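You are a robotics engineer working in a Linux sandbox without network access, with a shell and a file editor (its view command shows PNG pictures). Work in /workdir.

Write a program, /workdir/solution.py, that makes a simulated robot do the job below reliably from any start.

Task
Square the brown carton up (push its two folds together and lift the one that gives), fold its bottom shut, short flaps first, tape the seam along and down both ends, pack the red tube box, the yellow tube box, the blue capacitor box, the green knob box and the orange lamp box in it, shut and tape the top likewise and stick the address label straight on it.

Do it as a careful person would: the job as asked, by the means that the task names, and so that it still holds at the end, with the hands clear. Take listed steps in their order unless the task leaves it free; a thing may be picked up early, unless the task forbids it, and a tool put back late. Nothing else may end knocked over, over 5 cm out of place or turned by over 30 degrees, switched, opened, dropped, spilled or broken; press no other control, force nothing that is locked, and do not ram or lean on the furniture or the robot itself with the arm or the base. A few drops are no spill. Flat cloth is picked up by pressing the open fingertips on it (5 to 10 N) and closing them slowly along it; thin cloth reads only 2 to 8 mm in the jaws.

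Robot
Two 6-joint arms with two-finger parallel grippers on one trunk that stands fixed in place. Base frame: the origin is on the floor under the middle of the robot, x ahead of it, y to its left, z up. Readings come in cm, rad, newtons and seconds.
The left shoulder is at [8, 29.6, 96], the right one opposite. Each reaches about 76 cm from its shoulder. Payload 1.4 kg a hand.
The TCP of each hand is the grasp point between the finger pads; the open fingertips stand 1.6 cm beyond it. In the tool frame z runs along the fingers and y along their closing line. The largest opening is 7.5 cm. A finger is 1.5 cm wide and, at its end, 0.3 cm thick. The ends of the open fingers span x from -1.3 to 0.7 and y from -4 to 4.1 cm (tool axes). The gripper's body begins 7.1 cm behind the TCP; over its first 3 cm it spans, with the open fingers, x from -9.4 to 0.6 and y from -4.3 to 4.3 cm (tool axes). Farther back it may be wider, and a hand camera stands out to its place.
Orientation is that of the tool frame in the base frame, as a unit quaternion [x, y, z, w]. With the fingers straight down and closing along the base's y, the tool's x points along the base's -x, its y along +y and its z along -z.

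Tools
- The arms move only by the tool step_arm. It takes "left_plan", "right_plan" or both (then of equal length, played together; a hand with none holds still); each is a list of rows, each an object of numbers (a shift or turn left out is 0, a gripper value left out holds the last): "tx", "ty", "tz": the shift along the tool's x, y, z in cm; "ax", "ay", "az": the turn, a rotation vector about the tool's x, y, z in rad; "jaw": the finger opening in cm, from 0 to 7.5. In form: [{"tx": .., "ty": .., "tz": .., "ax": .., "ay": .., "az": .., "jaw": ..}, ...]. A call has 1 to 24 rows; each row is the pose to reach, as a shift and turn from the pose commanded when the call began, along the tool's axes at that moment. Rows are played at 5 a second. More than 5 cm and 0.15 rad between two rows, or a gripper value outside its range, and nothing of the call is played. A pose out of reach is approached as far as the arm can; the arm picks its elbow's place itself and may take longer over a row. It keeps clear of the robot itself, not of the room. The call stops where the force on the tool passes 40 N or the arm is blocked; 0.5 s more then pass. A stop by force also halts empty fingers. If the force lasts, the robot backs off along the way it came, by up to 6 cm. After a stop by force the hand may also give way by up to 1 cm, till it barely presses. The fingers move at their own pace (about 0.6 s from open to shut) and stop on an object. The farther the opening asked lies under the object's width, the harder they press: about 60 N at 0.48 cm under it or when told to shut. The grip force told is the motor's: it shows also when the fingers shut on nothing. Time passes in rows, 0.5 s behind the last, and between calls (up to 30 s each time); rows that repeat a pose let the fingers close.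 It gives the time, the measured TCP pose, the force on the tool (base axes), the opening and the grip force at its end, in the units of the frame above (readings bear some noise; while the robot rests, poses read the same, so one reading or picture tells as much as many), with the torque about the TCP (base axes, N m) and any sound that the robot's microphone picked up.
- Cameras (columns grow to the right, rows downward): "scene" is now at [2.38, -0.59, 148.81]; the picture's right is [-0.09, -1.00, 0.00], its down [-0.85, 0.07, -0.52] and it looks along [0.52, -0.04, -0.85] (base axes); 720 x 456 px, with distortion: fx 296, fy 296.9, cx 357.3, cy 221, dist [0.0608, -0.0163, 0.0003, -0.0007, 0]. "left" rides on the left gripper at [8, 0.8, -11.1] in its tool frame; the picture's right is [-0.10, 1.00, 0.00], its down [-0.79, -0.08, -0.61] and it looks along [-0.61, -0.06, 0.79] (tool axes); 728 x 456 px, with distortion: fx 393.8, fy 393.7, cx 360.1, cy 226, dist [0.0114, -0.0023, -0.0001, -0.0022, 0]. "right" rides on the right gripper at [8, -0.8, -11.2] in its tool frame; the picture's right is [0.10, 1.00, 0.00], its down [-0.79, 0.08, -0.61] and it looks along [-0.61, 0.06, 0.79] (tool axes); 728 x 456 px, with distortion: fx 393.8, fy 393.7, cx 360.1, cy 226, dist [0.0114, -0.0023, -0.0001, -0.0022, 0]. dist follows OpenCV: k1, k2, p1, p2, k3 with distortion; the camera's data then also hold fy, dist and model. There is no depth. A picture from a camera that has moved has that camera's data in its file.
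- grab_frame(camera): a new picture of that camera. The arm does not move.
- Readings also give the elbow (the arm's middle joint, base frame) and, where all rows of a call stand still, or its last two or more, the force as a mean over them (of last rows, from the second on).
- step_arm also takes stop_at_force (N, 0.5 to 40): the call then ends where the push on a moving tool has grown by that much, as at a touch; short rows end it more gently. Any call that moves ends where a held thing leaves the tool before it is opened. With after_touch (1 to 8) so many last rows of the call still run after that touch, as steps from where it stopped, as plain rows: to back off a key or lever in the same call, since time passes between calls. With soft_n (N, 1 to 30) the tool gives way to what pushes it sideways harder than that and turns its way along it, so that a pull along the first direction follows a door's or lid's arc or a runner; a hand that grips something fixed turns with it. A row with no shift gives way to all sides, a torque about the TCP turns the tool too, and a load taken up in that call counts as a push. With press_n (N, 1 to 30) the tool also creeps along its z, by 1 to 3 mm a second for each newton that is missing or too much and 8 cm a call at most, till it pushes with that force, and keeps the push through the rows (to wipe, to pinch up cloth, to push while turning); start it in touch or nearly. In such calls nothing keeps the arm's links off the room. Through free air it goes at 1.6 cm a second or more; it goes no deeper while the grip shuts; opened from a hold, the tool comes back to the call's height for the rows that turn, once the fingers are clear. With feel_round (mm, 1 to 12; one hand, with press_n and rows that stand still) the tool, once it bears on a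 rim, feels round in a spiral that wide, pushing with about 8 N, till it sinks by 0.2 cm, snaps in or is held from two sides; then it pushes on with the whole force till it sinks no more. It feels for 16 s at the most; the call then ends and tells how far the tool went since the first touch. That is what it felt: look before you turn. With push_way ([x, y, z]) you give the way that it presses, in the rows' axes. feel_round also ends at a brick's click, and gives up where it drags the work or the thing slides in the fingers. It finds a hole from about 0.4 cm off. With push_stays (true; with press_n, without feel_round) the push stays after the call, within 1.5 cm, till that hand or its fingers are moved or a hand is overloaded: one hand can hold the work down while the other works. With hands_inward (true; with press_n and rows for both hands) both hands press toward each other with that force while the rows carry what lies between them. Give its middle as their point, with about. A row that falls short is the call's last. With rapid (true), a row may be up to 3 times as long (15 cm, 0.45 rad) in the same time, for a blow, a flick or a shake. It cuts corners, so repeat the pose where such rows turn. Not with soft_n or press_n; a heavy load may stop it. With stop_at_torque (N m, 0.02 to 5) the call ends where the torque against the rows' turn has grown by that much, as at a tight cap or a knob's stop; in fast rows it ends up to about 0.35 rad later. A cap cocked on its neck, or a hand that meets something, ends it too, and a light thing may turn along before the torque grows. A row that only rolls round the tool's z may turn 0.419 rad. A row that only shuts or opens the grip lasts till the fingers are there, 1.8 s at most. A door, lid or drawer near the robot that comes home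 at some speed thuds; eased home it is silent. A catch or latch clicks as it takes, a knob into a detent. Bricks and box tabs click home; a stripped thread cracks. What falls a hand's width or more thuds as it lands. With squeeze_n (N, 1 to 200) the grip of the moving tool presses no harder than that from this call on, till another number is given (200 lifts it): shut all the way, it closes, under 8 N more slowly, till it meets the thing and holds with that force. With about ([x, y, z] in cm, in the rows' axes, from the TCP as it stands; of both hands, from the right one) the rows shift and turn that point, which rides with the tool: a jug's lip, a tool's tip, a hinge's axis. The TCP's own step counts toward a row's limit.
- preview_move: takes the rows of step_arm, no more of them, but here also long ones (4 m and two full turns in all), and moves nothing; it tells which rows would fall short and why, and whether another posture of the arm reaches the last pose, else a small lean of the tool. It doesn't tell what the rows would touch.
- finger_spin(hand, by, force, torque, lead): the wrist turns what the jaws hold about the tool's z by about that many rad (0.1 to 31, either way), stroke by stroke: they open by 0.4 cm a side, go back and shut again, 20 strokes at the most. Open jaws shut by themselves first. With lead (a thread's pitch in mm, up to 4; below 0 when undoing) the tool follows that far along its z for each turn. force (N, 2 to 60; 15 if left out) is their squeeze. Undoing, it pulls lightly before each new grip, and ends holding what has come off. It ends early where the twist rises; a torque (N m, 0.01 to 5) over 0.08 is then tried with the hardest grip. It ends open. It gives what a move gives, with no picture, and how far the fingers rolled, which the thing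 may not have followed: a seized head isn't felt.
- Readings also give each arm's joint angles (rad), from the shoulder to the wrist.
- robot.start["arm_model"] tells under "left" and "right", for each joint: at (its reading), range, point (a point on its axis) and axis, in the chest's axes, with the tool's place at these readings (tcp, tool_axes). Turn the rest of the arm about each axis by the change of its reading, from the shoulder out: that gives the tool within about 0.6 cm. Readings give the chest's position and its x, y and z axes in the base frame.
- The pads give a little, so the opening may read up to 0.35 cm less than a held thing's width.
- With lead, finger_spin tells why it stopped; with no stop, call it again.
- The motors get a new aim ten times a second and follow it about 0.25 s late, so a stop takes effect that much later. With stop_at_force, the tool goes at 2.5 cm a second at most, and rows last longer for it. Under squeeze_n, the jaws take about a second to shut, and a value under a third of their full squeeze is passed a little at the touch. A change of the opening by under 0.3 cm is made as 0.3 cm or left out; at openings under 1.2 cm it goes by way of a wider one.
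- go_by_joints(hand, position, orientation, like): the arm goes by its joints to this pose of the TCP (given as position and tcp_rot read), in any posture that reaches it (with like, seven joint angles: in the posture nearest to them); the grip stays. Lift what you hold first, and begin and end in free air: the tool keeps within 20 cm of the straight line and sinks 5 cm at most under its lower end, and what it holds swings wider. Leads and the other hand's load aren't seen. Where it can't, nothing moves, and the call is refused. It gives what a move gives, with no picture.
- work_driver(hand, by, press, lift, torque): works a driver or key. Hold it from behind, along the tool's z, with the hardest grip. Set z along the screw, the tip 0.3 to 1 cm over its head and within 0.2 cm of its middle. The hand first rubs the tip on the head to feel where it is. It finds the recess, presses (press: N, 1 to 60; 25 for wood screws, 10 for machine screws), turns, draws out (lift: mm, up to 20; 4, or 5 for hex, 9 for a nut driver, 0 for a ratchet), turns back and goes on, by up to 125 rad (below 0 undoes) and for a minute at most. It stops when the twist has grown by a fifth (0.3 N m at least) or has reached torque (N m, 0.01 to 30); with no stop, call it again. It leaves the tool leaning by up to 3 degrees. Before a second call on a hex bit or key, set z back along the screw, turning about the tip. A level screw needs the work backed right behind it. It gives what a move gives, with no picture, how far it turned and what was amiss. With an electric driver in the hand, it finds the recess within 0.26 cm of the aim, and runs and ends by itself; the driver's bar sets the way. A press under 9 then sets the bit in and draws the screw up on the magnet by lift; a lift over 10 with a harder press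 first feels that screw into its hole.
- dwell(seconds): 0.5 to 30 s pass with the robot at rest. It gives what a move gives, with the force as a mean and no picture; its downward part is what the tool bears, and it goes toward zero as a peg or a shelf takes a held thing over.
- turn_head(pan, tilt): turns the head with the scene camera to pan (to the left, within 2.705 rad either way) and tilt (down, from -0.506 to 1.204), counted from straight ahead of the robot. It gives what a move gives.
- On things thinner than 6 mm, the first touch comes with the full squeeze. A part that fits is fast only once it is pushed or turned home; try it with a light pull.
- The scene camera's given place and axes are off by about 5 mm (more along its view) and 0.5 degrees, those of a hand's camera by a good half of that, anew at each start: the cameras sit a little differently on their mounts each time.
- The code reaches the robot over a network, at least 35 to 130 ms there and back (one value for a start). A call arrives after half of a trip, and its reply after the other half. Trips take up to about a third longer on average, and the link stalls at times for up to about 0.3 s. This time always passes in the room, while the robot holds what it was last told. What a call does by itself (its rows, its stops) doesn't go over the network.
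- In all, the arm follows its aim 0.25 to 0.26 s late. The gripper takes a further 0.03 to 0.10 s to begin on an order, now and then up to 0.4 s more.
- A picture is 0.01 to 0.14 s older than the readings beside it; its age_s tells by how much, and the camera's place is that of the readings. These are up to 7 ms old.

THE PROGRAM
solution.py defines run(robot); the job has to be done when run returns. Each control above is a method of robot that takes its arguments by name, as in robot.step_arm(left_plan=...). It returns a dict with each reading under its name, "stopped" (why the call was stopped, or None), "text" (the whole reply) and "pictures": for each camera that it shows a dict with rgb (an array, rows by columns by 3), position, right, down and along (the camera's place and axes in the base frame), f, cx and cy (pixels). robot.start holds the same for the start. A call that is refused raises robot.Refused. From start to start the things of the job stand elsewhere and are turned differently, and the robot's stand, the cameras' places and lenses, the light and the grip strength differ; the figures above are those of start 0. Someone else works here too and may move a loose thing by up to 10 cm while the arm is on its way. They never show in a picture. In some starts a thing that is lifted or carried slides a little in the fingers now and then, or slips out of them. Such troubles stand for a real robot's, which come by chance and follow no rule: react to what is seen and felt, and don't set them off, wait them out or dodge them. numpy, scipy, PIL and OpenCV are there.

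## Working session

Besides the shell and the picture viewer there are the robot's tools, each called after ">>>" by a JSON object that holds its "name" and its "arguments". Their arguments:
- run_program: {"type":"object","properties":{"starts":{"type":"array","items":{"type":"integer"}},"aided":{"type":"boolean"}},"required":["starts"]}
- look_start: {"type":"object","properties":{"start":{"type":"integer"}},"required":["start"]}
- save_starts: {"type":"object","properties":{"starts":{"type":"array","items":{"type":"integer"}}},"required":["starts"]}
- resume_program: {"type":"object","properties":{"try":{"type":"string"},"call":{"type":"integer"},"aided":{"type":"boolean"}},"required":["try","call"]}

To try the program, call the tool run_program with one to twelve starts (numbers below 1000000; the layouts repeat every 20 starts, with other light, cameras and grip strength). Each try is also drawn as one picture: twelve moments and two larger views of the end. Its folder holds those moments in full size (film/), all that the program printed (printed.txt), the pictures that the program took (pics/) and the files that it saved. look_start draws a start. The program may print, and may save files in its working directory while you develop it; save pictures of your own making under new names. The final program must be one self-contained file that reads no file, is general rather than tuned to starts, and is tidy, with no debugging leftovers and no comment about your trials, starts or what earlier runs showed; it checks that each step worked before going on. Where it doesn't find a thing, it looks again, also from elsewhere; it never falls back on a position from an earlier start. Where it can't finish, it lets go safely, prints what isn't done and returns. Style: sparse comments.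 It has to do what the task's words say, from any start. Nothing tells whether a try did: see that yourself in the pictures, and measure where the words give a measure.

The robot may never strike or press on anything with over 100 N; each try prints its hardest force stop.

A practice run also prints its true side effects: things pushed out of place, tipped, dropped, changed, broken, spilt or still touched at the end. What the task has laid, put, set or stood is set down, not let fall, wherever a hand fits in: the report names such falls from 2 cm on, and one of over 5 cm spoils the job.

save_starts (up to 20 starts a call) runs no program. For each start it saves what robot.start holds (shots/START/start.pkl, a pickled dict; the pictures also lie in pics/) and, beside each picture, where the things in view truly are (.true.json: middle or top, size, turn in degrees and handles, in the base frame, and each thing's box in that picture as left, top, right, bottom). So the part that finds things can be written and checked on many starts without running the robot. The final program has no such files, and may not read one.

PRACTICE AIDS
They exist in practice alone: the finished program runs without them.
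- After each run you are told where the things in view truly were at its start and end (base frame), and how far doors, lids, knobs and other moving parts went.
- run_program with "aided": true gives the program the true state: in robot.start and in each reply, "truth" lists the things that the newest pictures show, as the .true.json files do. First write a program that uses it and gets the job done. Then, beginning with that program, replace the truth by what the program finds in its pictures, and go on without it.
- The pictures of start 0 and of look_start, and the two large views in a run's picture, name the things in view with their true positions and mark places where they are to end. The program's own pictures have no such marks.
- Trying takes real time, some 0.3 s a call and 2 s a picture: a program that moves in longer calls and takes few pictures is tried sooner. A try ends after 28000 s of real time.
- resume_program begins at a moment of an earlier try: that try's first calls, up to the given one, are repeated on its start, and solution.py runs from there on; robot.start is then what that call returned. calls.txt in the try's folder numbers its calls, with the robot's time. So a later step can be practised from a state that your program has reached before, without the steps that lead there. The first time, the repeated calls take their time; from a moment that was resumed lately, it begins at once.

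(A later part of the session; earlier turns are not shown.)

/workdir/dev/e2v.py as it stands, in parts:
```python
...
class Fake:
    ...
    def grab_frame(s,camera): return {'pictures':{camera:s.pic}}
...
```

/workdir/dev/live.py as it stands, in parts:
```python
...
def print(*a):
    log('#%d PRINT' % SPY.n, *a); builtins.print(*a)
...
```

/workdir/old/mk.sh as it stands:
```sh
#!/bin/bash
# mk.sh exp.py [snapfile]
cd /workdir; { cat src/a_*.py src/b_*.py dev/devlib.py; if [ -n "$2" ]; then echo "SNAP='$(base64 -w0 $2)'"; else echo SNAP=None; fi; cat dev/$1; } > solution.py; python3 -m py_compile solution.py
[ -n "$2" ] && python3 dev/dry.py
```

```bash
cd /workdir && cat src/a_geom.py; for s in 103 111 113; do echo == $s; wc -l runs/081_start$s/calls.txt; ls runs/081_start$s/pics | grep png | tr '\n' ' '; echo; done; head -5 runs/081_start103/calls.txt; grep -n -i "dwell" runs/081_start103/calls.txt
```

```text
import copy
import re
from contextlib import suppress
from dataclasses import dataclass, replace
from itertools import product

import cv2
import numpy as np
from scipy.ndimage import map_coordinates
from scipy.optimize import least_squares
from scipy.spatial.transform import Rotation

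X, Y, Z = np.eye(3)
DOWN = np.diag([-1.0, 1.0, -1.0])
TIP = 1.6
TABLE = 74.0


class Failed(Exception):
    pass


def vec(*v):
    return np.array(v, float)


def unit(v):
    return np.asarray(v, float) / np.linalg.norm(v)


def turn(v):
    return Rotation.from_rotvec(v).as_matrix()


def rotvec(R):
    return Rotation.from_matrix(R).as_rotvec()


def rx(deg):
    c, s = np.cos(np.radians(deg)), np.sin(np.radians(deg))
    return np.array([[1, 0, 0], [0, c, -s], [0, s, c]])


def ry(deg):
    c, s = np.cos(np.radians(deg)), np.sin(np.radians(deg))
    return np.array([[c, 0, s], [0, 1, 0], [-s, 0, c]])


def rz(deg):
    c, s = np.cos(np.radians(deg)), np.sin(np.radians(deg))
    return np.array([[c, -s, 0], [s, c, 0], [0, 0, 1]])


def axes(z, x=None, y=None):
    """Frame with this z and the nearest x or y."""
    z = unit(z)
    if x is not None:
        y = unit(np.cross(z, x))
    x = unit(np.cross(y, z))
    return np.column_stack([x, np.cross(z, x), z])


def wrap(deg, period=360):
    return (deg + period / 2) % period - period / 2


def tip(point, R):
    """Tool pose that puts the fingertips at a point."""
    return np.asarray(point, float) - TIP * R[:, 2], R


def compose(a, b):
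    return a[0] + a[1] @ b[0], a[1] @ b[1]


def inverse(pose):
    return -pose[1].T @ pose[0], pose[1].T


def raised(pose, cm):
    return pose[0] + cm * Z, pose[1]


def blend(a, b, share):
    return a[0] + (b[0] - a[0]) * share, turn(rotvec(b[1] @ a[1].T) * share) @ a[1]


def heading(R):
    return np.degrees(np.arctan2(R[1, 0], R[0, 0]))


def block(x, y, yaw, half_x, half_y, height=0):
    """An upright block on the table: centre, axes and half sizes."""
    return vec(x, y, TABLE + height / 2), rz(yaw), vec(half_x, half_y, height / 2)


def apart(a, b):
    """Gap between two blocks, seen from above."""
    (P, R, h), (Q, S, k) = a, b
    ways = np.vstack([unit(v * vec(1, 1, 0)) for v in (R[:, 0], R[:, 1], S[:, 0], S[:, 1])])
    return (np.abs(ways @ (P - Q)) - np.abs(ways @ R) @ h - np.abs(ways @ S) @ k).max()


def cuboid(xs, ys, zs):
    return np.array([[x, y, z] for x in xs for y in ys for z in zs], float)


def cylinder(x, y, radius, zs):
    return np.array([[x + radius * np.cos(a), y + radius * np.sin(a), z] for a in np.arange(24) * np.pi / 12 for z in zs])


def placed(pose, points):
    return pose[0] + points @ pose[1].T


def around(pose, points):
    """The block round some points of a pose's frame."""
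    low, high = points.min(0), points.max(0)
    return placed(pose, (low + high) / 2), pose[1], (high - low) / 2


def steps(a, b, n):
    """n values from a (left out) to b."""
    return list(np.linspace(a, b, n + 1)[1:])
== 103
908 runs/081_start103/calls.txt
000_left.png 000_right.png 000_scene.png 005_scene.png 010_left.png 014_left.png 017_left.png 021_left.png 025_left.png 029_left.png 037_right.png 041_right.png 044_right.png 048_right.png 052_right.png 056_right.png 064_right.png 089_left.png 097_scene.png 109_left.png 117_scene.png 134_right.png 141_scene.png 155_left.png 163_scene.png 174_scene.png 191_scene.png 192_scene.png 217_scene.png 234_scene.png 251_scene.png 264_scene.png 275_scene.png 310_scene.png 316_right.png 326_right.png 352_right.png 355_scene.png 365_scene.png 376_scene.png 385_scene.png 396_scene.png 408_right.png 419_right.png 444_right.png 447_scene.png 460_scene.png 471_scene.png 486_scene.png 499_scene.png 504_left.png 525_left.png 546_left.png 566_left.png 590_right.png 610_scene.png 626_scene.png 639_scene.png 673_scene.png 679_right.png 689_right.png 715_right.png 718_scene.png 728_scene.png 739_scene.png 748_scene.png 761_scene.png 773_right.png 788_scene.png 794_right.png 804_right.png 830_right.png 833_scene.png 839_right.png 857_scene.png 861_right.png 863_right.png 876_scene.png 877_scene.png 881_right.png 897_scene.png 898_scene.png 899_scene.png 913_scene.png 958_scene.png 
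== 111
835 runs/081_start111/calls.txt
000_left.png 000_right.png 000_scene.png 007_scene.png 012_left.png 016_left.png 019_left.png 023_left.png 027_left.png 031_left.png 039_right.png 043_right.png 046_right.png 050_right.png 054_right.png 058_right.png 066_right.png 092_left.png 100_scene.png 116_right.png 124_scene.png 141_left.png 149_scene.png 162_left.png 169_scene.png 180_scene.png 199_scene.png 200_scene.png 224_scene.png 241_scene.png 258_scene.png 271_scene.png 281_scene.png 317_scene.png 323_right.png 333_right.png 359_right.png 362_scene.png 372_scene.png 383_scene.png 392_scene.png 403_scene.png 415_right.png 426_right.png 451_right.png 454_scene.png 467_scene.png 479_scene.png 494_scene.png 507_scene.png 512_left.png 533_left.png 554_left.png 573_left.png 596_right.png 616_scene.png 630_scene.png 643_scene.png 674_scene.png 680_right.png 690_right.png 716_right.png 719_scene.png 729_scene.png 740_scene.png 749_scene.png 762_scene.png 774_right.png 784_right.png 810_right.png 813_scene.png 818_right.png 835_scene.png 836_scene.png 837_scene.png 851_scene.png 
== 113
868 runs/081_start113/calls.txt
000_left.png 000_right.png 000_scene.png 007_scene.png 012_left.png 016_left.png 019_left.png 023_left.png 027_left.png 031_left.png 039_right.png 043_right.png 046_right.png 050_right.png 054_right.png 058_right.png 066_right.png 092_left.png 100_scene.png 112_left.png 120_scene.png 134_left.png 141_scene.png 151_scene.png 169_scene.png 170_scene.png 195_scene.png 212_scene.png 229_scene.png 242_scene.png 277_scene.png 283_right.png 294_right.png 319_right.png 322_scene.png 332_scene.png 344_scene.png 353_scene.png 364_scene.png 376_right.png 387_right.png 412_right.png 415_scene.png 427_scene.png 443_scene.png 457_scene.png 462_left.png 483_left.png 503_left.png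 524_left.png 546_right.png 567_scene.png 581_scene.png 594_scene.png 627_scene.png 633_right.png 643_right.png 669_right.png 672_scene.png 682_scene.png 693_scene.png 702_scene.png 715_scene.png 727_right.png 737_right.png 763_right.png 766_scene.png 772_right.png 789_scene.png 790_scene.png 791_scene.png 805_scene.png 806_scene.png 807_scene.png 811_left.png 814_left.png 816_left.png 819_left.png 822_left.png 825_left.png 831_right.png 834_right.png 836_right.png 839_right.png 842_right.png 845_right.png 849_scene.png 850_scene.png 851_scene.png 854_left.png 857_left.png 859_left.png 862_left.png 865_left.png 868_left.png 873_right.png 876_right.png 878_right.png 881_right.png 884_right.png 887_right.png 890_scene.png 891_scene.png 892_scene.png 895_left.png 898_left.png 900_left.png 903_left.png 906_left.png 909_left.png 914_right.png 917_right.png 919_right.png 
1 1.2 s turn_head
2 5.8 s step_arm
3 10.6 s step_arm
4 10.7 s grab_frame
5 11.9 s step_arm
178:178 410.0 s dwell
209:209 528.2 s dwell
573:573 1536.5 s dwell
732:732 1979.9 s dwell
821:821 2178.2 s dwell
```

```bash
cd /workdir && sed -n 715,830p runs/081_start103/calls.txt | tr '\n' ';'; echo; ls runs/081_start103/film; echo; tail -45 runs/081_start111/calls.txt | tr '\n' ';'; cat runs/081_start103/pics/773_right.json | head -50
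```

```text
715 1948.5 s step_arm;716 1950.5 s step_arm;717 1951.5 s step_arm;718 1953.1 s step_arm;719 1954.1 s step_arm;720 1959.5 s step_arm;721 1964.9 s step_arm;722 1965.9 s step_arm;723 1967.3 s step_arm;724 1967.4 s grab_frame;725 1969.2 s step_arm;726 1970.2 s step_arm;727 1971.0 s step_arm;728 1972.6 s step_arm;729 1973.6 s step_arm;730 1976.5 s step_arm;731 1977.3 s step_arm;732 1979.9 s dwell;733 1981.7 s step_arm;734 1983.4 s step_arm;735 1984.3 s go_by_joints;736 1989.7 s step_arm;737 1995.2 s step_arm;738 1997.4 s step_arm;739 1997.5 s grab_frame;740 1999.3 s step_arm;741 2004.7 s step_arm;742 2010.1 s step_arm;743 2012.6 s step_arm;744 2014.1 s step_arm;745 2014.4 s grab_frame;746 2016.2 s step_arm;747 2017.0 s step_arm;748 2017.9 s step_arm;749 2019.5 s step_arm;750 2020.5 s step_arm;751 2022.7 s step_arm;752 2028.1 s step_arm;753 2033.5 s step_arm;754 2037.3 s step_arm;755 2037.4 s grab_frame;756 2039.4 s step_arm;757 2041.2 s step_arm;758 2042.0 s step_arm;759 2042.8 s step_arm;760 2047.2 s step_arm;761 2052.5 s step_arm;762 2056.5 s step_arm;763 2057.7 s step_arm;764 2058.9 s step_arm;765 2064.3 s step_arm;766 2068.2 s step_arm;767 2073.3 s step_arm;768 2078.8 s step_arm;769 2084.3 s step_arm;770 2086.1 s step_arm;771 2088.0 s step_arm;772 2088.8 s step_arm;773 2089.8 s step_arm;774 2091.0 s step_arm;775 2091.9 s step_arm;776 2094.1 s step_arm;777 2096.0 s step_arm;778 2101.4 s step_arm;779 2105.1 s step_arm;780 2105.2 s grab_frame;781 2110.8 s step_arm;782 2113.9 s step_arm;783 2114.0 s grab_frame;784 2114.9 s step_arm;785 2120.3 s step_arm;786 2125.7 s step_arm;787 2127.1 s step_arm;788 2128.1 s step_arm;789 2128.2 s grab_frame;790 2130.0 s step_arm;791 2130.9 s step_arm;792 2131.8 s step_arm;793 2133.6 s step_arm;794 2134.6 s step_arm;795 2136.8 s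 step_arm;796 2142.2 s step_arm;797 2143.6 s step_arm;798 2145.4 s step_arm;799 2146.2 s step_arm;800 2147.0 s step_arm;801 2148.4 s step_arm;802 2149.2 s step_arm;803 2150.2 s step_arm;804 2151.6 s step_arm;805 2152.6 s step_arm;806 2157.6 s step_arm;807 2157.7 s grab_frame;808 2158.5 s step_arm;809 2163.1 s step_arm;810 2164.1 s step_arm;811 2164.2 s grab_frame;812 2165.5 s step_arm;813 2165.6 s grab_frame;814 2167.5 s step_arm;815 2168.3 s step_arm;816 2169.1 s step_arm;817 2170.8 s step_arm;818 2171.7 s step_arm;819 2174.7 s step_arm;820 2175.5 s step_arm;821 2178.2 s dwell;822 2179.6 s step_arm;823 2180.6 s step_arm;824 2186.0 s step_arm;825 2187.0 s step_arm;826 2187.1 s grab_frame;827 2187.5 s grab_frame;828 2188.5 s step_arm;829 2193.9 s step_arm;830 2194.9 s step_arm;
00_0s.png
01_116s.png
02_298s.png
03_620s.png
04_847s.png
05_1157s.png
06_1553s.png
07_1766s.png
08_1895s.png
09_2158s.png
10_2219s.png
11_2326s.png

791 2097.7 s step_arm;792 2098.5 s step_arm;793 2100.3 s step_arm;794 2101.3 s step_arm;795 2103.1 s step_arm;796 2105.1 s step_arm;797 2107.3 s step_arm;798 2109.4 s step_arm;799 2113.5 s step_arm;800 2113.6 s grab_frame;801 2115.2 s step_arm;802 2116.0 s step_arm;803 2117.0 s step_arm;804 2118.2 s step_arm;805 2119.4 s step_arm;806 2120.8 s step_arm;807 2122.1 s step_arm;808 2123.1 s step_arm;809 2124.6 s step_arm;810 2130.0 s step_arm;811 2131.6 s step_arm;812 2133.2 s step_arm;813 2134.5 s step_arm;814 2137.0 s step_arm;815 2138.2 s step_arm;816 2142.8 s step_arm;817 2143.8 s step_arm;818 2145.4 s step_arm;819 2146.4 s step_arm;820 2147.3 s step_arm;821 2148.1 s step_arm;822 2149.1 s step_arm;823 2150.3 s step_arm;824 2153.3 s step_arm;825 2154.5 s step_arm;826 2155.2 s step_arm;827 2157.0 s step_arm;828 2158.0 s step_arm;829 2159.2 s step_arm;830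 2162.7 s step_arm;831 2164.3 s step_arm;832 2165.9 s step_arm;833 2171.3 s step_arm;834 2176.7 s step_arm;835 2177.6 s step_arm;{"position": [55.75, -44.92, 99.19], "right": [0.8811, -0.4698, 0.0548], "down": [-0.4515, -0.8006, 0.394], "along": [-0.1412, -0.3719, -0.9174], "f": 393.8, "cx": 360.1, "cy": 226.0, "fy": 393.7, "dist": [0.0114, -0.0023, -0.0001, -0.0022, 0], "model": "radial", "age_s": 0.027}
```

```bash
cd /workdir && python3 -c "
from PIL import Image
r='runs/081_start103/'
ims=[Image.open(r+'pics/'+n).convert('RGB') for n in ('000_scene.png','839_right.png','857_scene.png','861_right.png','863_right.png','876_scene.png')]
W,H=728,456
s=Image.new('RGB',(2*W,3*H))
for k,i in enumerate(ims): s.paste(i,((k%2)*W,(k//2)*H))
s.save('tmp/o.png')"
```

```text
(no output)
```

View /workdir/tmp/o.png

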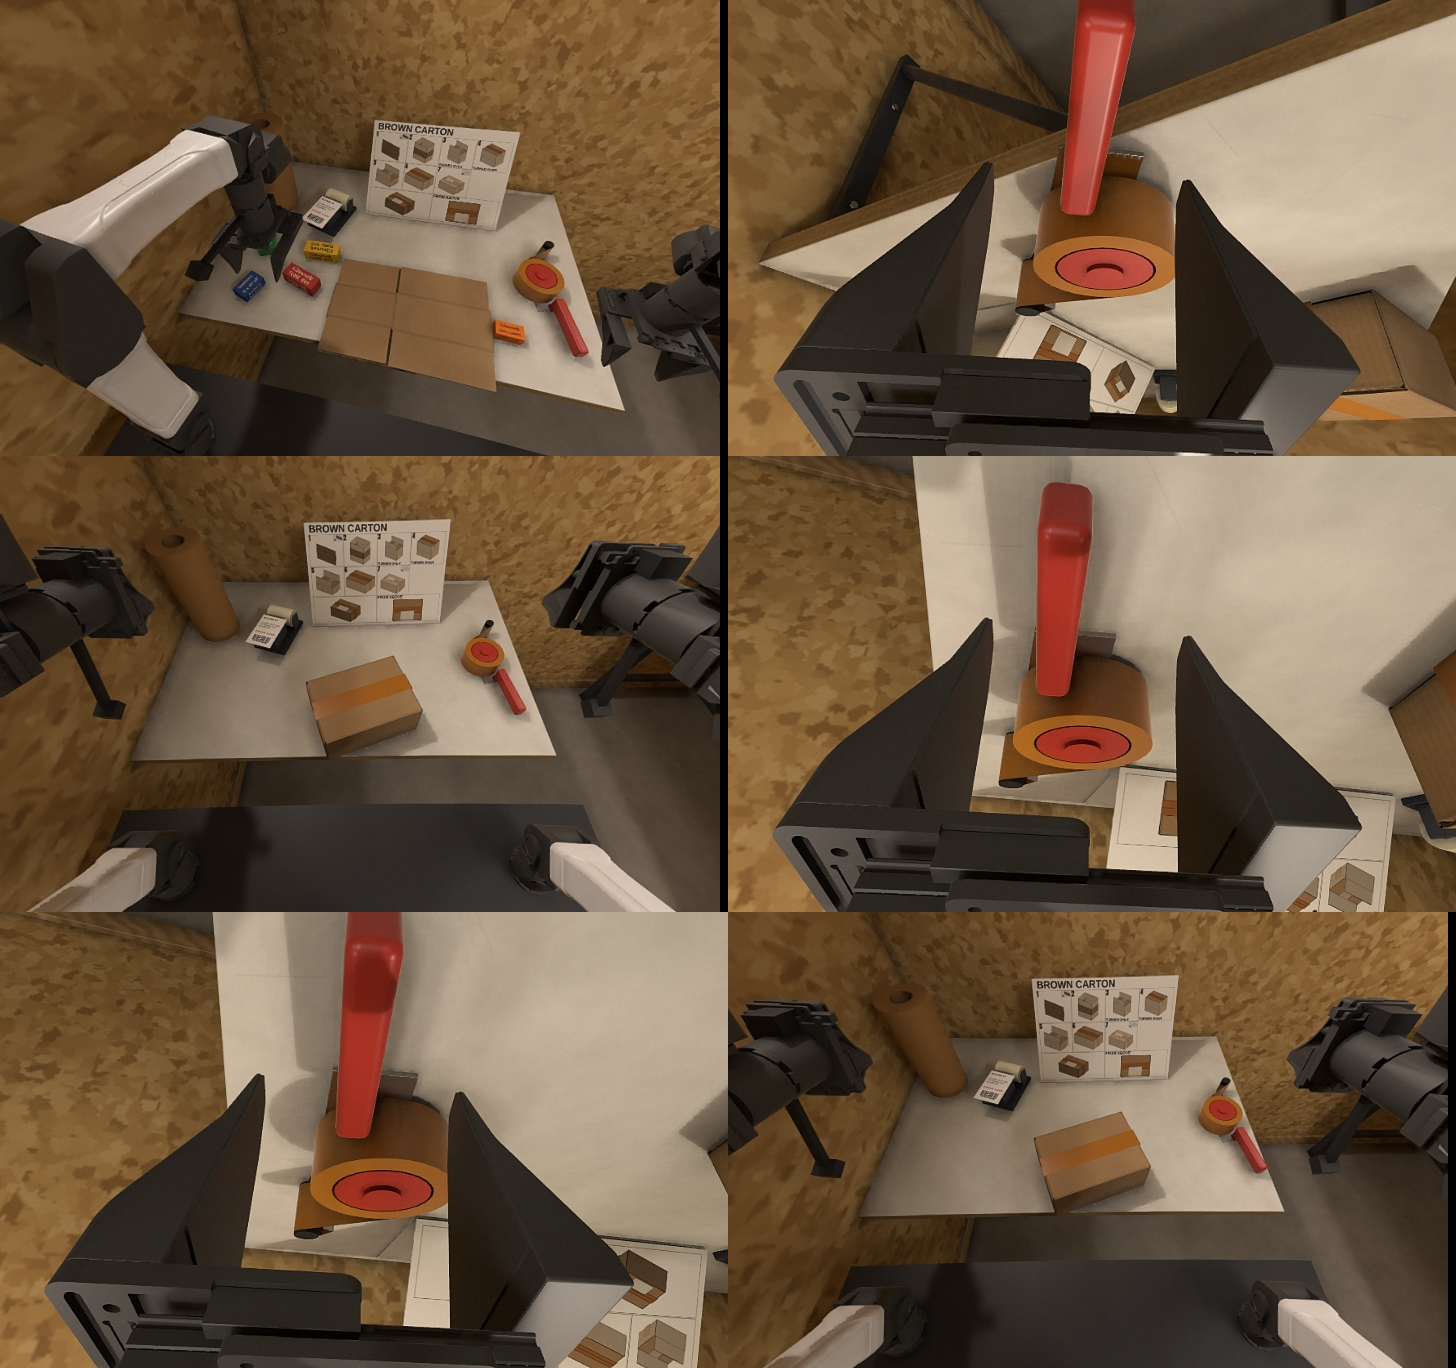

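```bash
cd /workdir && ls runs/081_start111/film runs/081_start113/film; cat dev/snap.py | head -40; cat dev/mk.sh; cat dev/x3.py; wc -l dev/live.py
```

```text
runs/081_start111/film:
00_0s.png
01_111s.png
02_274s.png
03_462s.png
04_662s.png
05_923s.png
06_1270s.png
07_1543s.png
08_1774s.png
09_1878s.png
10_2085s.png
11_2178s.png

runs/081_start113/film:
00_0s.png
01_111s.png
02_381s.png
03_654s.png
04_923s.png
05_1218s.png
06_1646s.png
07_1780s.png
08_1995s.png
09_2027s.png
10_2242s.png
11_2324s.png
import sys,pickle,glob
f=glob.glob('/workdir/runs/%s/p%03d_*.pkl'%(sys.argv[1],int(sys.argv[2])))[0]
p,tr,arms,st=pickle.load(open(f,'rb'))
pickle.dump((int(sys.argv[2]),{},st),open('/workdir/tmp/snap.pkl','wb'))
#!/bin/bash
# mk.sh [-f] | [script-lines|file.py [snapfile]]
cd /workdir
if [ "$1" == "-f" ]; then cat src/[a-e]_*.py > solution.py
else { cat src/[a-d]_*.py dev/live.py; if [ -n "$2" ]; then echo "SNAP='$(base64 -w0 $2)'"; else echo SNAP=None; fi
 if [ -f "$1" ]; then cat $1; elif [ -n "$1" ]; then echo "def script(job):"; echo "    $1"; fi; } > solution.py; fi
python3 -m py_compile solution.py
def counts(s, r, name, view, carton):
    rim, room = (placed(carton.base, cuboid([-8, 8], [-11.6, 11.6], zs)) for zs in ([19], [1, 8]))
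    log('#%d   inside' % SPY.n, name, view.camera.name, [int((view.map(n) * view.clear * view.cover(rim) * view.cover(room) > 0.9).sum()) for n in BOXES])
wrap_method(Sight, 'in_carton', counts)
wrap_method(Job, 'pack_box', lambda job, r, name: job.lies_inside(name))
def reach_lines(body, r, reply):
    for l in reply['text'].splitlines():
        if 'out of reach' in l or 'would meet' in l: log('#%d REACH' % SPY.n, where(), l[:150])
wrap_method(Body, 'note', reach_lines)
def true_roll(job, r, *legs):
    if legs[-1][1] > 5: return
    SPY.grab_frame(camera='scene'); t = SPY.seen; g, c, i = t.get('red tape gun'), t.get('brown carton'), t.get('brown carton inside')
    if not g or not c: return
    R = compose(job.right.pose(), inverse(job.grip))[1]
    a, b = unit(R @ vec(9.35, 1.73, 0)), unit(np.array(g['centre']) - g['handles'][0])
    P = g['centre'] + turn(np.cross(a, b)) @ R @ vec(14.15, -5.05, 0)
    yaw = job.carton.yaw + wrap(c['yaw'] + 90 - job.carton.yaw, 180); p = np.array(c['centre']); n = rz(c['yaw'] + 90) @ X
    p = p + 8.6 * n * np.sign(n @ (job.carton.middle - p))
    log('      TRUE', rz(-yaw) @ (P - p - 5.05 * Z), true_carton(job.carton), angles())
wrap_method(Job, 'roll', true_roll)
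class Spy2(Spy):
    def __getattr__(s, k):
        if k == 'go_by_joints': log('#%d REALIGN' % s.n, where(), *[np.degrees(a.q - a.goal) for a in s.body.arms])
        return Spy0(s, k)
Spy0 = Spy.__getattr__
Spy.__getattr__ = Spy2.__getattr__
GIVE_UP = True
131 dev/live.py
```

View /workdir/runs/081_start111/film.png

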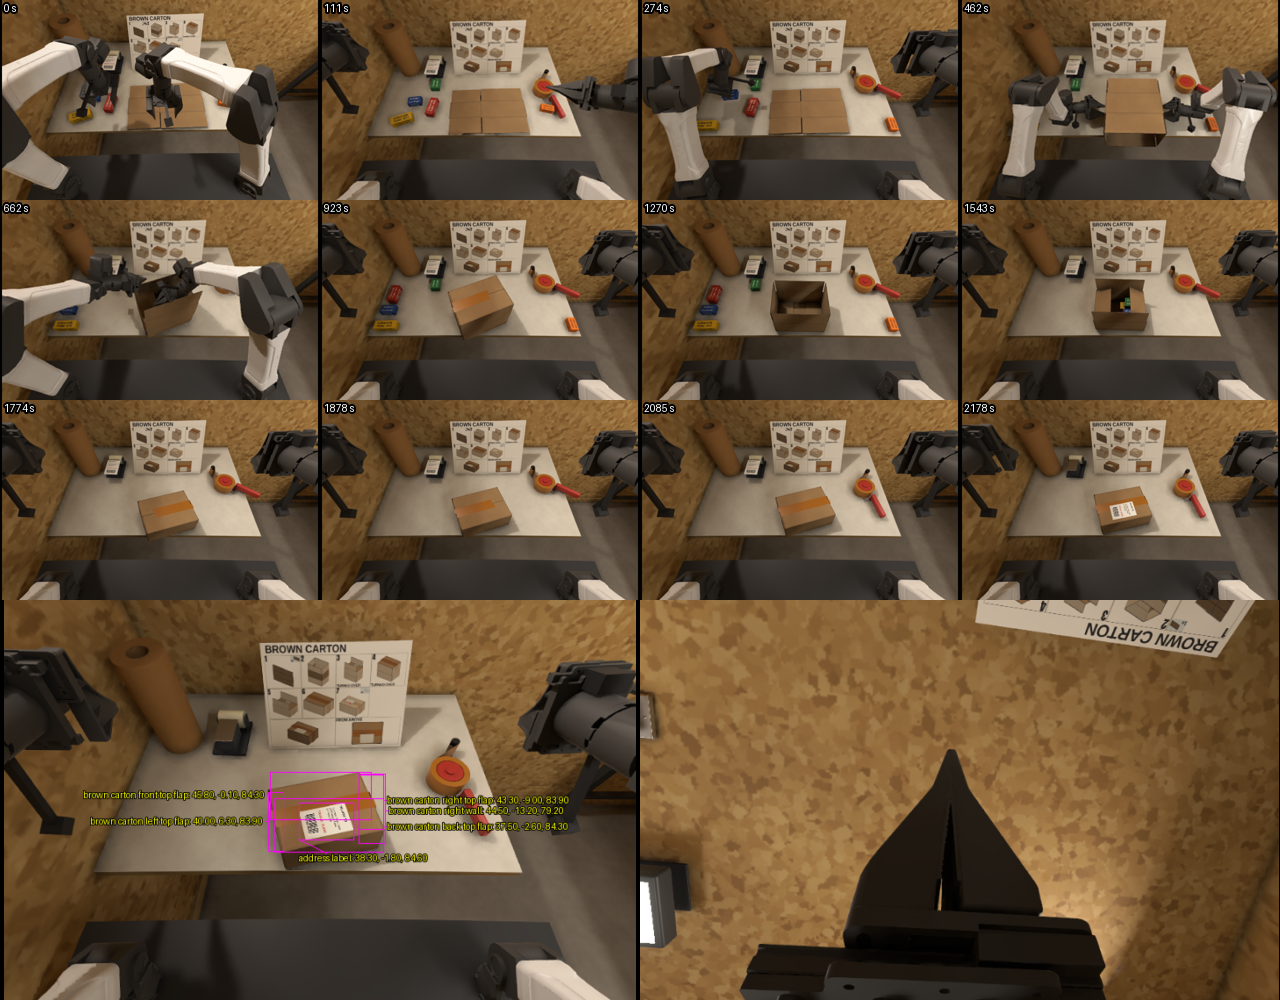

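```bash
cd /workdir && cat > solution.py <<'EOF'
def show(r, what):
    print('---', what)
    print(r['text'][:1500])
    for t in r.get('truth', []) or []:
        if any(k in str(t.get('name', '')) for k in ('gun', 'label', 'carton')): print(t)

def run(robot):
    show(robot.start, 'start')
    for c in ('scene', 'right', 'left'):
        r = robot.grab_frame(camera=c)
    show(r, 'frames')
    if 1.5 < robot.start['right_grip_width'] < 3:
        r = robot.step_arm(right_plan=[{'jaw': 4.6}])
        show(r, 'open')
        for c in ('scene', 'right'):
            r = robot.grab_frame(camera=c)
        show(r, 'frames')
EOF
```

```text
(no output)
```

>>> {"name": "resume_program", "arguments": {"try": "081_start103", "call": 802, "aided": true}}

```text
start 103: the program ran to its end; ended at 2151 s after 6 calls; force stops 1, the hardest at 207 N; side effects: none; picture: runs/082_start103/film.png
truly, at the start (base frame, cm): brown carton middle [41.1, 4.6, 74.2], turned -90.0 degrees; red tube box middle [44.5, 25.8, 76.0], turned 160.0 degrees; brown carton inside top [36.6, 4.6, 82.8], turned -90.0 degrees; yellow tube box middle [54.7, 22.9, 76.0], turned 2.0 degrees; blue capacitor box middle [40.0, 39.2, 75.5], turned -111.0 degrees; green knob box middle [54.8, 40.3, 75.6], turned 112.0 degrees; orange lamp box middle [41.2, -28.0, 75.5], turned 177.0 degrees; address label middle [65.6, 25.6, 81.5], turned -108.0 degrees; brown carton right bottom flap middle [31.9, -15.9, 74.5], turned to -0.0 degrees (shut 90.0, open 0.0); red tape gun middle [53.4, -38.3, 76.9], turned 10.0 degrees; brown carton left bottom flap middle [32.1, 8.1, 74.9], turned to 0.0 degrees (shut 90.0, open 0.0); brown carton right wall middle [40.9, -16.0, 74.5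], turned to 2.0 degrees (shut 90.0, open 0.0); brown carton back bottom flap middle [31.6, -12.4, 75.2], turned to 0.0 degrees (shut 90.0, open 0.0); brown carton left wall middle [41.1, 8.1, 74.9], turned to 2.0 degrees (shut 90.0, open 0.0); brown carton front bottom flap middle [31.7, 4.6, 74.2], turned to 0.0 degrees (shut 90.0, open 0.0); brown carton back wall middle [41.0, -12.4, 75.2], turned to 178.0 degrees (shut 90.0, open 0.0)
truly, at the end (base frame, cm): address label middle [65.6, 25.6, 81.5], turned -108.0 degrees; red tape gun middle [55.1, -39.2, 76.9], turned 9.0 degrees; brown carton right top flap middle [44.1, -9.5, 83.9], turned to 90.0 degrees (shut 90.0, open 0.0); brown carton back wall middle [33.1, -4.9, 79.2], turned to 89.3 degrees (shut 90.0, open 0.0); brown carton back top flap middle [37.2, -3.5, 84.3], turned to 90.3 degrees (shut 90.0, open 0.0); brown carton front top flap middle [45.5, -0.7, 84.3], turned to 90.2 degrees (shut 90.0, open 0.0); brown carton left top flap middle [38.6, 5.3, 83.9], turned to 90.0 degrees (shut 90.0, open 0.0); brown carton left wall middle [37.2, 9.4, 79.2], turned to 90.7 degrees (shut 90.0, open 0.0)
truly, parts that move: brown carton right bottom flap turns from 90 (shut) to 0 (open) degrees: -0 at the start, -0 to 117.9 on the way, 89.7 at the end; brown carton left bottom flap turns from 90 (shut) to 0 (open) degrees: 0 at the start, 0 to 120.6 on the way, 89.7 at the end; brown carton right wall turns from 90 (shut) to 0 (open) degrees: 2 at the start, 2 to 135 on the way, 90.7 at the end; brown carton back bottom flap turns from 90 (shut) to 0 (open) degrees: 0 at the start, 0 to 90.3 on the way, 90 at the end; brown carton left wall turns from 90 (shut) to 0 (open) degrees: 2 at the start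, 2 to 135 on the way, 90.7 at the end; brown carton front bottom flap turns from 90 (shut) to 0 (open) degrees: 0 at the start, 0 to 90.3 on the way, 90 at the end; brown carton back wall turns from 90 (shut) to 0 (open) degrees: 178 at the start, 45 to 178 on the way, 89.3 at the end; brown carton back top flap turns from 90 (shut) to 0 (open) degrees: 0 at the start, -1.4 to 90.3 on the way, 90.3 at the end
 'centre': [33.1, -4.9, 79.2], 'moves': 'turns', 'axis': [0.0, 0.0, -1.0], 'pivot': [37.4, -16.1, 79.2], 'now': 89.3, 'shut_open': [90.0, 0.0]}
{'name': 'brown carton back top flap', 'centre': [37.2, -3.5, 84.3], 'handles': [[40.5, -2.3, 84.3]], 'moves': 'turns', 'axis': [-0.34, 0.94, 0.0], 'pivot': [33.1, -4.9, 84.3], 'now': 90.3, 'shut_open': [90.0, 0.0]}
{'name': 'brown carton front top flap', 'centre': [45.5, -0.7, 84.3], 'handles': [[42.2, -1.9, 84.3]], 'moves': 'turns', 'axis': [0.34, -0.94, 0.0], 'pivot': [49.6, 0.7, 84.3], 'now': 90.2, 'shut_open': [90.0, 0.0]}
{'name': 'brown carton left top flap', 'centre': [38.6, 5.3, 83.9], 'handles': [[39.8, 2.0, 83.9]], 'moves': 'turns', 'axis': [0.95, 0.33, 0.0], 'pivot': [37.2, 9.4, 83.9], 'now': 90.0, 'shut_open': [90.0, 0.0]}
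{'name': 'brown carton left wall', 'centre': [37.2, 9.4, 79.2], 'moves': 'turns', 'axis': [0.0, 0.0, -1.0], 'pivot': [29.3, 6.4, 79.2], 'now': 90.7, 'shut_open': [90.0, 0.0]}
--- frames
taken
{'name': 'address label', 'centre': [65.6, 25.6, 81.5], 'size': [7.6, 11.4, 0.0], 'yaw': -108.0, 'tilt': 0, 'foot_top_z': [81.4, 81.6]}
{'name': 'red tape gun', 'centre': [55.1, -39.2, 76.9], 'size': [30.7, 12.5, 5.8], 'yaw': 9.0, 'tilt': 0, 'foot_top_z': [74.0, 79.8], 'handles': [[46.2, -42.4, 76.9]]}
{'name': 'brown carton right top flap', 'centre': [44.1, -9.5, 83.9], 'handles': [[42.9, -6.2, 83.9]], 'moves': 'turns', 'axis': [-0.95, -0.33, 0.0], 'pivot': [45.5, -13.6, 83.9], 'now': 90.0, 'shut_open': [90.0, 0.0]}
{'name': 'brown carton back wall', 'centre': [33.1, -4.9, 79.2], 'moves': 'turns', 'axis': [0.0, 0.0, -1.0], 'pivot': [37.4, -16.1, 79.2], 'now': 89.3, 'shut_open': [90.0, 0.0]}
{'name': 'brown carton back top flap', 'centre': [37.2, -3.5, 84.3], 'handles': [[40.5, -2.3, 84.3]], 'moves': 'turns', 'axis': [-0.34, 0.94, 0.0], 'pivot': [33.1, -4.9, 84.3], 'now': 90.3, 'shut_open': [90.0, 0.0]}
{'name': 'brown carton front top flap', 'centre': [45.5, -0.7, 84.3], 'handles': [[42.2, -1.9, 84.3]], 'moves': 'turns', 'axis': [0.34, -0.94, 0.0], 'pivot': [49.6, 0.7, 84.3], 'now': 90.2, 'shut_open': [90.0, 0.0]}
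{'name': 'brown carton left top flap', 'centre': [38.6, 5.3, 83.9], 'handles': [[39.8, 2.0, 83.9]], 'moves': 'turns', 'axis': [0.95, 0.33, 0.0], 'pivot': [37.2, 9.4, 83.9], 'now': 90.0, 'shut_open': [90.0, 0.0]}
{'name': 'brown carton left wall', 'centre': [37.2, 9.4, 79.2], 'moves': 'turns', 'axis': [0.0, 0.0, -1.0], 'pivot': [29.3, 6.4, 79.2], 'now': 90.7, 'shut_open': [90.0, 0.0]}
```

```bash
cd /workdir && cp old/final_081.py solution.py && grep -v "^{'name': 'brown\|address label" runs/082_start103/printed.txt | cut -c1-400; ls runs/082_start103/pics
```

```text
--- start
time_s: 2149.2
left_position: [35.91, 30.14, 119.28]
left_tcp_rot: [0.0, 0.807, 0.014, 0.59]
left_contact_force: [0.6, -0.5, -1.0]
left_moment: [-0.07, -0.06, -0.03]
left_grip_width: 0.0
left_finger_force: 0.0
left_joint angles: [0.019, -0.613, 0.0, 1.874, 0.616, 1.611, -0.01]
left_elbow: [-7.2, 30.19, 117.59]
right_position: [49.31, -42.01, 79.55]
right_tcp_rot: [-0.101, 0.973, -0.009, 0.209]
right_contact_force: [-7.8, 0.3, 26.8]
right_moment: [0.27, 0.07, 0.19]
right_grip_width: 2.12
right_finger_force: 53.8
right_joint angles: [-0.278, 0.649, 0.0, 1.737, 0.353, 1.436, -0.456]
right_elbow: [23.3, -34.89, 117.01]
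right joints allow a turn about the tool's z of: [2.618, -1.571]
chest position: [-0.07, 0.02, 95.99]
chest axes: [[1.0, 0.0, 0.0006], [0.0, 1.0, -0.0004], [-0.0006, 0.0004, 1.0]]
head pan, tilt: [0.0, 0.979]
{'name': 'red tape gun', 'centre': [55.1, -39.2, 76.9], 'size': [30.7, 12.5, 5.8], 'yaw': 9.0, 'tilt': 0, 'foot_top_z': [74.0, 79.8], 'handles': [[46.2, -42.4, 76.9]]}
--- frames
taken
{'name': 'red tape gun', 'centre': [55.1, -39.2, 76.9], 'size': [30.7, 12.5, 5.8], 'yaw': 9.0, 'tilt': 0, 'foot_top_z': [74.0, 79.8], 'handles': [[46.2, -42.4, 76.9]]}
--- open
time_s: 2150.5
left_position: [35.92, 30.09, 119.27]
left_tcp_rot: [0.001, 0.807, 0.013, 0.59]
left_contact_force: [0.0, -0.2, 0.4]
left_mean force: [0.59, -0.04, -0.49]
left_moment: [0.01, -0.01, -0.03]
left_grip_width: 0.0
left_finger_force: 0.0
left_joint angles: [0.019, -0.611, 0.0, 1.876, 0.616, 1.611, -0.01]
left_elbow: [-7.21, 30.3, 117.6]
right_position: [47.45, -41.57, 75.81]
right_tcp_rot: [-0.099, 0.98, 0.001, 0.171]
right_contact_force: [-1.8, 0.5, 4.4]
right_mean force: [-4.48, 0.48, 24.76]
right_moment: [-0.19, -0.07, 0.0]
right_grip_width: 4.64
right_finger_force: 0.1
right_joint angles: [-0.276, 0.724, 0.0, 1.763, 0.335, 1.443, -0.457]
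right_elbow: [24.8, -35.29, 115.79]
right joints allow a turn about the tool's z of: [2.618, -1.571]
chest position: [-0.03, 0.0, 95.99]
chest axes: [[1.0, 0.0, 0.0001], [0.0, 1.0, -0.0001], [-0.0001, 0.0001, 1.0]]
head pan, tilt: [0.0, 0.979]
stops so far: 1, the hardest at 207 N
stopped in row 1 (right hand): the force on the tool passed its limit at 207 N (the readings are from after the stop); the commanded pose is now the measured one
{'name': 'red tape gun', 'centre': [55.1, -39.2, 76.9], 'size': [30.7, 12.5, 5.8], 'yaw': 9.0, 'tilt': 0, 'foot_top_z': [74.0, 79.8], 'handles': [[46.2, -42.4, 76.9]]}
--- frames
taken
{'name': 'red tape gun', 'centre': [55.1, -39.2, 76.9], 'size': [30.7, 12.5, 5.8], 'yaw': 9.0, 'tilt': 0, 'foot_top_z': [74.0, 79.8], 'handles': [[46.2, -42.4, 76.9]]}
870_scene.json
870_scene.png
871_right.json
871_right.png
872_left.json
872_left.png
874_scene.json
874_scene.png
875_right.json
875_right.png
```

```bash
cd /workdir && cat dev/w.sh; cat dev/live.py; tail -32 runs/079_start11/where.txt | cut -c1-260
```

```text
#!/bin/bash
# w.sh run_dir from to
sed -n "/^$2 /,/^$3 /p" /workdir/runs/$1/where.txt | sed -e 's/  */ /g' -e 's/\[ /[/g' -e 's/ \]/]/g' -e 's/-0\. /0 /g' -e 's/\. / /g' -e 's/\.\]/]/g' -e 's/ w0.00//g' -e 's/ [a-z_]*\/\([a-z_]*\/[a-z_]*:\)/ \1/' | if [ "$4" == L ]; then sed 's/ R .*//'; elif [ "$4" == R ]; then sed 's/ L .* R / R /'; else cat; fi


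# ---- dev harness
import pickle, builtins, base64, traceback, io, time, sys
np.set_printoptions(precision=1, suppress=True, linewidth=170)
_log = open('log.txt', 'w')
def log(*a):
    builtins.print(*a, file=_log, flush=True)
def print(*a):
    log('#%d PRINT' % SPY.n, *a); builtins.print(*a)
NAMES = {'gun': 'red tape gun', 'label': 'address label', 'red': 'red tube box', 'yellow': 'yellow tube box', 'blue': 'blue capacitor box', 'green': 'green knob box', 'orange': 'orange lamp box', 'carton': 'brown carton'}
SKIP = ('drive', 'track', 'glide', 'move', 'shift', 'travel', '<listcomp>', '<dictcomp>', '<genexpr>', '<lambda>', 'press', 'jaws', 'f', 'w', 'attempt', 'where', 'run', 'settle', 'wait')
def where():
    st = [x for x in traceback.extract_stack() if x.name in globals().get('KNOWN', ()) and x.name not in SKIP]
    return '/'.join(x.name for x in st[-3:]) + ':%d' % st[-1].lineno if st else ''
KNOWN = set(dir(Job)) | set(dir(Body)) | set(dir(Sight))
_calls = open('where.txt', 'w')
class Spy:
    def __init__(s, robot, n=0):
        s.r, s.n, s.start, s.Refused = robot, n, robot.start, robot.Refused
        s.truth = {}; s.seen = {}; s.last = robot.start; s.eat(robot.start); s.body = None; s.heard = ''
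    def eat(s, r):
        t = r.get('truth')
        if t:
            t = t['things'] if isinstance(t, dict) else t
            s.seen = {x['name']: x for x in t}; s.truth.update(s.seen)
    def __getattr__(s, k):
        if k.startswith('__'): raise AttributeError(k)
        def f(**kw):
            r = getattr(s.r, k)(**kw); s.n += 1; s.eat(r); w = where(); r0 = r
            if 'time_s' in r: s.last = r
            if r.get('stopped'): log('#%d STOP' % s.n, w, r['stopped'], '|', np.array(r['left_contact_force']), np.array(r['right_contact_force']))
            h = ' '.join(l for l in r.get('text', '').split('\n') if l.startswith('heard'))
            if h and 'roll' not in w: log('#%d' % s.n, w, h[:100])
            b = s.body
            if b:
                o = ''
                for a in b.arms:
                    a.read(s.last); P1, R1 = a.target
                    o += ' %s %s e%s f%s w%.2f' % (a.side[0].upper(), a.tip, a.tip - P1 - TIP * R1[:, 2], a.force.round(), a.width)
                builtins.print(s.n, '%.0f' % s.last['time_s'], w, o, file=_calls, flush=True)
                if k == 'grab_frame':
                    p = r['pictures'][kw['camera']]
                    pickle.dump((p, r.get('truth'), {a.side: (a.q, (a.offset, a.bias), a.width) for a in b.arms}, state(False)), open('p%03d_%s.pkl' % (s.n, kw['camera']), 'wb'))
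            return r
        return f
class P_(pickle.Pickler):
    def persistent_id(s, o):
        if isinstance(o, Spy): return 'spy'
        if isinstance(o, type) and globals().get(o.__name__) is o and o.__module__ == Job.__module__: return o.__name__
class U_(pickle.Unpickler):
    def persistent_load(s, k): return SPY if k == 'spy' else globals()[k]
def state(_=None):
    f = io.BytesIO(); P_(f, 2).dump(JOB); return f.getvalue()
def angles():
    return ' '.join('%s=%.0f' % (''.join(w[0] for w in n.split()[2:]), x['now']) for n, x in sorted(SPY.seen.items()) if 'now' in x and 'carton' in n)
def true_carton(g):
    t = SPY.seen; c = t.get('brown carton'); i = t.get('brown carton inside')
    if not c: return ''
    yaw = g.yaw + wrap(c['yaw'] + 90 - g.yaw, 180); p = np.array(c['centre'])
    if g.stance == 'lying':
        a = t.get('brown carton left wall', t.get('brown carton back wall'))
        if a: yaw = g.yaw + wrap(np.degrees(np.arctan2(a['axis'][1], a['axis'][0])) - g.yaw, 180)
    elif g.stance != 'flat':
        n = rz(c['yaw'] + 90) @ X; p = np.array(i['top']) if i else p + 8.6 * n * np.sign(n @ (g.middle - p))
    return 'err %s z %.1f tilt %s' % (vec(g.x - p[0], g.y - p[1], g.yaw - yaw), p[2], c['tilt'])
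def wrap_method(cls, name, after=None, before=None):
    old = getattr(cls, name)
    def w(self, *a, **k):
        if before: before(self, *a)
        r = old(self, *a, **k)
        if after: after(self, r, *a)
        return r
    setattr(cls, name, w)
def on_carton(s, r, view, g, *a):
    if g.stance == 'flat' and g.angle > 2 and r[1] < 0.66: return
    c = r[0]; log('#%d   carton' % SPY.n, c.stance, c.flaps if c.stance != 'flat' else c.angle, vec(c.x, c.y, c.yaw), 'moved', vec(c.x - g.x, c.y - g.y, c.yaw - g.yaw), '%.2f' % r[1], true_carton(c), angles())
def on_measure(s, r, name, view, reach=None):
    t = SPY.seen.get(NAMES.get(name)) or SPY.truth.get(NAMES.get(name)); (P, R), sc = r; e = ''
    if t and name != 'carton':
        yaw = t['yaw'] + (0 if name == 'gun' else 90); T = np.array(t['centre']) + (rz(yaw) @ vec(3.8, 1.05, 0) if name == 'gun' else 0)
        e = np.r_[P - T, wrap(heading(R) - yaw, 360 if name == 'gun' else 180)]
    if view.arm or not reach and (sc < THINGS[name][3] + 0.1 or len(e) and np.abs(e[:3]).max() > 1):
        log('#%d   %s' % (SPY.n, name), view.camera.name, np.r_[P[:2], heading(R)], '%.2f' % sc, 'err', e, 'tilt', t and t.get('tilt'))
def on_grip(s, r, arm, grip):
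    g, sc = r, float(r is not grip); t = SPY.seen.get('red tape gun'); e = ''
    if t:
        P, Q = compose(arm.pose(), inverse(g)); e = 'err %s %s' % (Q.T @ (P + Q @ vec(-3.8, -1.05, 0) - t['centre']), Q.T @ (np.array(t['handles'][0]) - P))
    log('#%d   grip' % SPY.n, g[0], 'turn', np.degrees(rotvec(g[1] @ grip[1].T)), '%.2f' % sc, e, 'w %.2f' % arm.width)
wrap_method(Sight, 'carton', on_carton); wrap_method(Sight, 'measure', on_measure); wrap_method(Sight, 'gun_grip', on_grip)
def on_roll(job, r, *legs):
    P = placed(inverse(job.carton.frame), compose(compose(job.right.pose(), inverse(job.grip)), (ROLLER, DOWN))[0]) - 0.2 * Z
    log('#%d   roller' % SPY.n, P, 'aim', np.array(legs[-1][:2]), 'f', (job.right.force @ rz(job.carton.yaw)).round(), job.body.heard.replace("heard: ", " "), "w %.2f" % job.right.width)
wrap_method(Job, 'roll', on_roll)
def marker(name):
    def before(job, *a):
        log('#%d t=%.0f %s' % (SPY.n, SPY.last['time_s'], name), *[x if isinstance(x, str) else np.round(x, 1) for x in a if isinstance(x, (str, int, float))])
        if name in SNAPS: pickle.dump((SPY.n, SPY.truth, state()), open('snap_%03d_%s.pkl' % (SPY.n, name), 'wb'))
    wrap_method(Job, name, before=before)
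SNAPS = 'park_gun square_up turn_bottom_up seal shut strip turn_round stand_upright pack pack_box return_gun stick_label'.split()
for _n in SNAPS + 'push_folds put_aside draw_out stroke slide spin tumble bend_short_flaps recover search'.split():
    if hasattr(Job, _n): marker(_n)
def pic(cam='scene'):
    SPY.grab_frame(camera=cam); log('#%d pic' % SPY.n, cam, angles())
def run(robot):
    global SPY, JOB
    SPY = Spy(robot); t0 = time.time()
    if SNAP:
        SPY.n, truth, st = pickle.loads(base64.b64decode(SNAP)); SPY.truth = {**truth, **SPY.truth}; JOB = U_(io.BytesIO(st)).load()
    else:
        body = Body(SPY); JOB = Job(body, Sight(body))
    SPY.body = JOB.body
    try:
        script(JOB)
        print('Done.')
    except (Failed, robot.Refused) as trouble:
        print('Stopped:', trouble); log(' | '.join('%s:%d' % (x.name, x.lineno) for x in traceback.extract_tb(trouble.__traceback__) if x.name not in SKIP))
        pic()
        if GIVE_UP: JOB.give_up()
    except Exception:
        log(traceback.format_exc()); builtins.print('EXC')
    log('END #%d t=%.0f real %.0f' % (SPY.n, SPY.last['time_s'], time.time() - t0))
GIVE_UP = False
def script(job, first=0, last=99):
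    for what, step in job.steps()[first:last]: step()
whole = script
def diag(tag, cam='scene'):
    b = JOB.body; SPY.grab_frame(camera=cam); o = ''
    for a in b.arms:
        P1, R1 = a.target; o += ' %s e%s f%s' % (a.side[0].upper(), a.tip - P1 - TIP * R1[:, 2], a.force.round())
    log('#%d' % SPY.n, tag, o, true_carton(JOB.carton), angles())tail: cannot open 'runs/079_start11/where.txt' for reading: No such file or directory
```

```bash
cd /workdir && cat tmp/q10.py; cat dev/e2v.py; python3 -c "
from PIL import Image
r='runs/081_start113/'
ims=[Image.open(r+'pics/'+n).convert('RGB').crop((200,90,400,250)).resize((600,480),Image.LANCZOS) for n in ('791_scene.png','805_scene.png','806_scene.png')]
s=Image.new('RGB',(1800,480))
for k,i in enumerate(ims): s.paste(i,(k*600,0))
s.save('tmp/o.png')"
```

```text
exec(open('/workdir/dev/e2v.py').read())
ims=[]
for run,n in (('079_start13',769),('079_start15',805),('079_start16',None),('079_start6',None)):
    if n is None:
        import re
        L=open(f'/workdir/runs/{run}/log.txt').read(); n=int(re.findall(r'#(\d+) t=\d+ search label',L)[-1])+1
    job,v,tr=load(run,n)
    t=tr['address label']; T=(np.array(t['centre']),rz(t['yaw']+90))
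    pose,sc=job.sight.measure('label',v)
    print(run,pose[0]-T[0],sc,v.agreement(THINGS['label'][0],T), job.poses['label'][0]-T[0])
    im=bgr(v); draw(im,v,THINGS['label'][0],pose)
    u=v.pixels(T[0]).astype(int)
    c=im[max(u[1]-45,0):u[1]+45,u[0]-50:u[0]+50]; m=v.map('bright')[max(u[1]-45,0):u[1]+45,u[0]-50:u[0]+50]
    ims+=[c,m]
sheet(ims,4,k=3.2)
"""offline access to pictures saved by the live harness"""
import glob,pickle,sys,io,os
exec(''.join(open(f).read() for f in sorted(glob.glob('/workdir/src/[a-d]_*.py'))))
np.set_printoptions(precision=2, suppress=True, linewidth=170)
class Fake:
    Refused=RuntimeError
    def grab_frame(s,camera): return {'pictures':{camera:s.pic}}
class U_(pickle.Unpickler):
    def persistent_load(s,k): return s.fake if k=='spy' else globals()[k]
def load(run,n):
    f=glob.glob('/workdir/runs/%s/p%03d_*.pkl'%(run if '_' in str(run) else '%03d_*'%int(run),n))[0]
    p,tr,arms,st=pickle.load(open(f,'rb')); u=U_(io.BytesIO(st)); u.fake=Fake(); u.fake.pic=p; job=u.load()
    job.sight.shapes.update({k:v[0] for k,v in THINGS.items() if k!='carton'})
    side=f.split('_')[-1][:-4]; arm={'left':job.left,'right':job.right}.get(side)
    tr=tr and {t['name']:t for t in (tr['things'] if isinstance(tr,dict) else tr)}
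    return job,job.sight.shoot(arm),tr
def bgr(v,shade=True):
    im=np.ascontiguousarray(v.rgb[:,:,::-1]).copy()
    if shade: im[v.clear==0]=im[v.clear==0]*0.7+np.array([60,0,0])
    return im
def draw(im,v,shape,pose,col=(0,255,0)):
    for t,c in shape:
        p,n,_=v.outline(placed(pose,c),160)
        for u in v.pixels(p): cv2.circle(im,tuple(np.int32(u+.5)),1,col,-1)
    return im
def sheet(ims,cols,name='/workdir/tmp/o.png',k=1):
    h,w=max(i.shape[0] for i in ims),max(i.shape[1] for i in ims)
    ims=[np.pad(i if i.ndim==3 else np.repeat(np.uint8(i*255)[...,None],3,2),((0,h-i.shape[0]),(0,w-i.shape[1]),(0,0))) for i in ims]
    ims+=[ims[0]*0]*(-len(ims)%cols)
    cv2.imwrite(name,cv2.resize(np.vstack([np.hstack(ims[i:i+cols]) for i in range(0,len(ims),cols)]),None,fx=k,fy=k,interpolation=cv2.INTER_AREA if k<1 else cv2.INTER_CUBIC))
def vortho(v,O,A,B,ra,rb,s=30,g=1):
    a=np.arange(ra[0],ra[1],1/s); b=np.arange(rb[1],rb[0],-1/s)
    uv=v.pixels(np.array(O)+a[None,:,None]*np.array(A)+b[:,None,None]*np.array(B)).astype(np.float32)
    im=cv2.remap(np.ascontiguousarray(v.rgb[:,:,::-1]),uv[...,0],uv[...,1],cv2.INTER_CUBIC); im=(255*(im/255.)**0.7).astype(np.uint8)
    for x in range(int(ra[0]),int(ra[1]),g):
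        for y in range(int(rb[0]),int(rb[1])+1,g): cv2.circle(im,(int((x-ra[0])*s),int((rb[1]-y)*s)),3 if x%(5*g)==0 and y%(5*g)==0 else 1,(0,0,255) if x==y==0 else (255,255,0),-1)
    return im
def truegun(tr):
    t=tr['red tape gun']; R=rz(t['yaw']); return np.array(t['centre'])+R@vec(3.8,1.05,0),R
```

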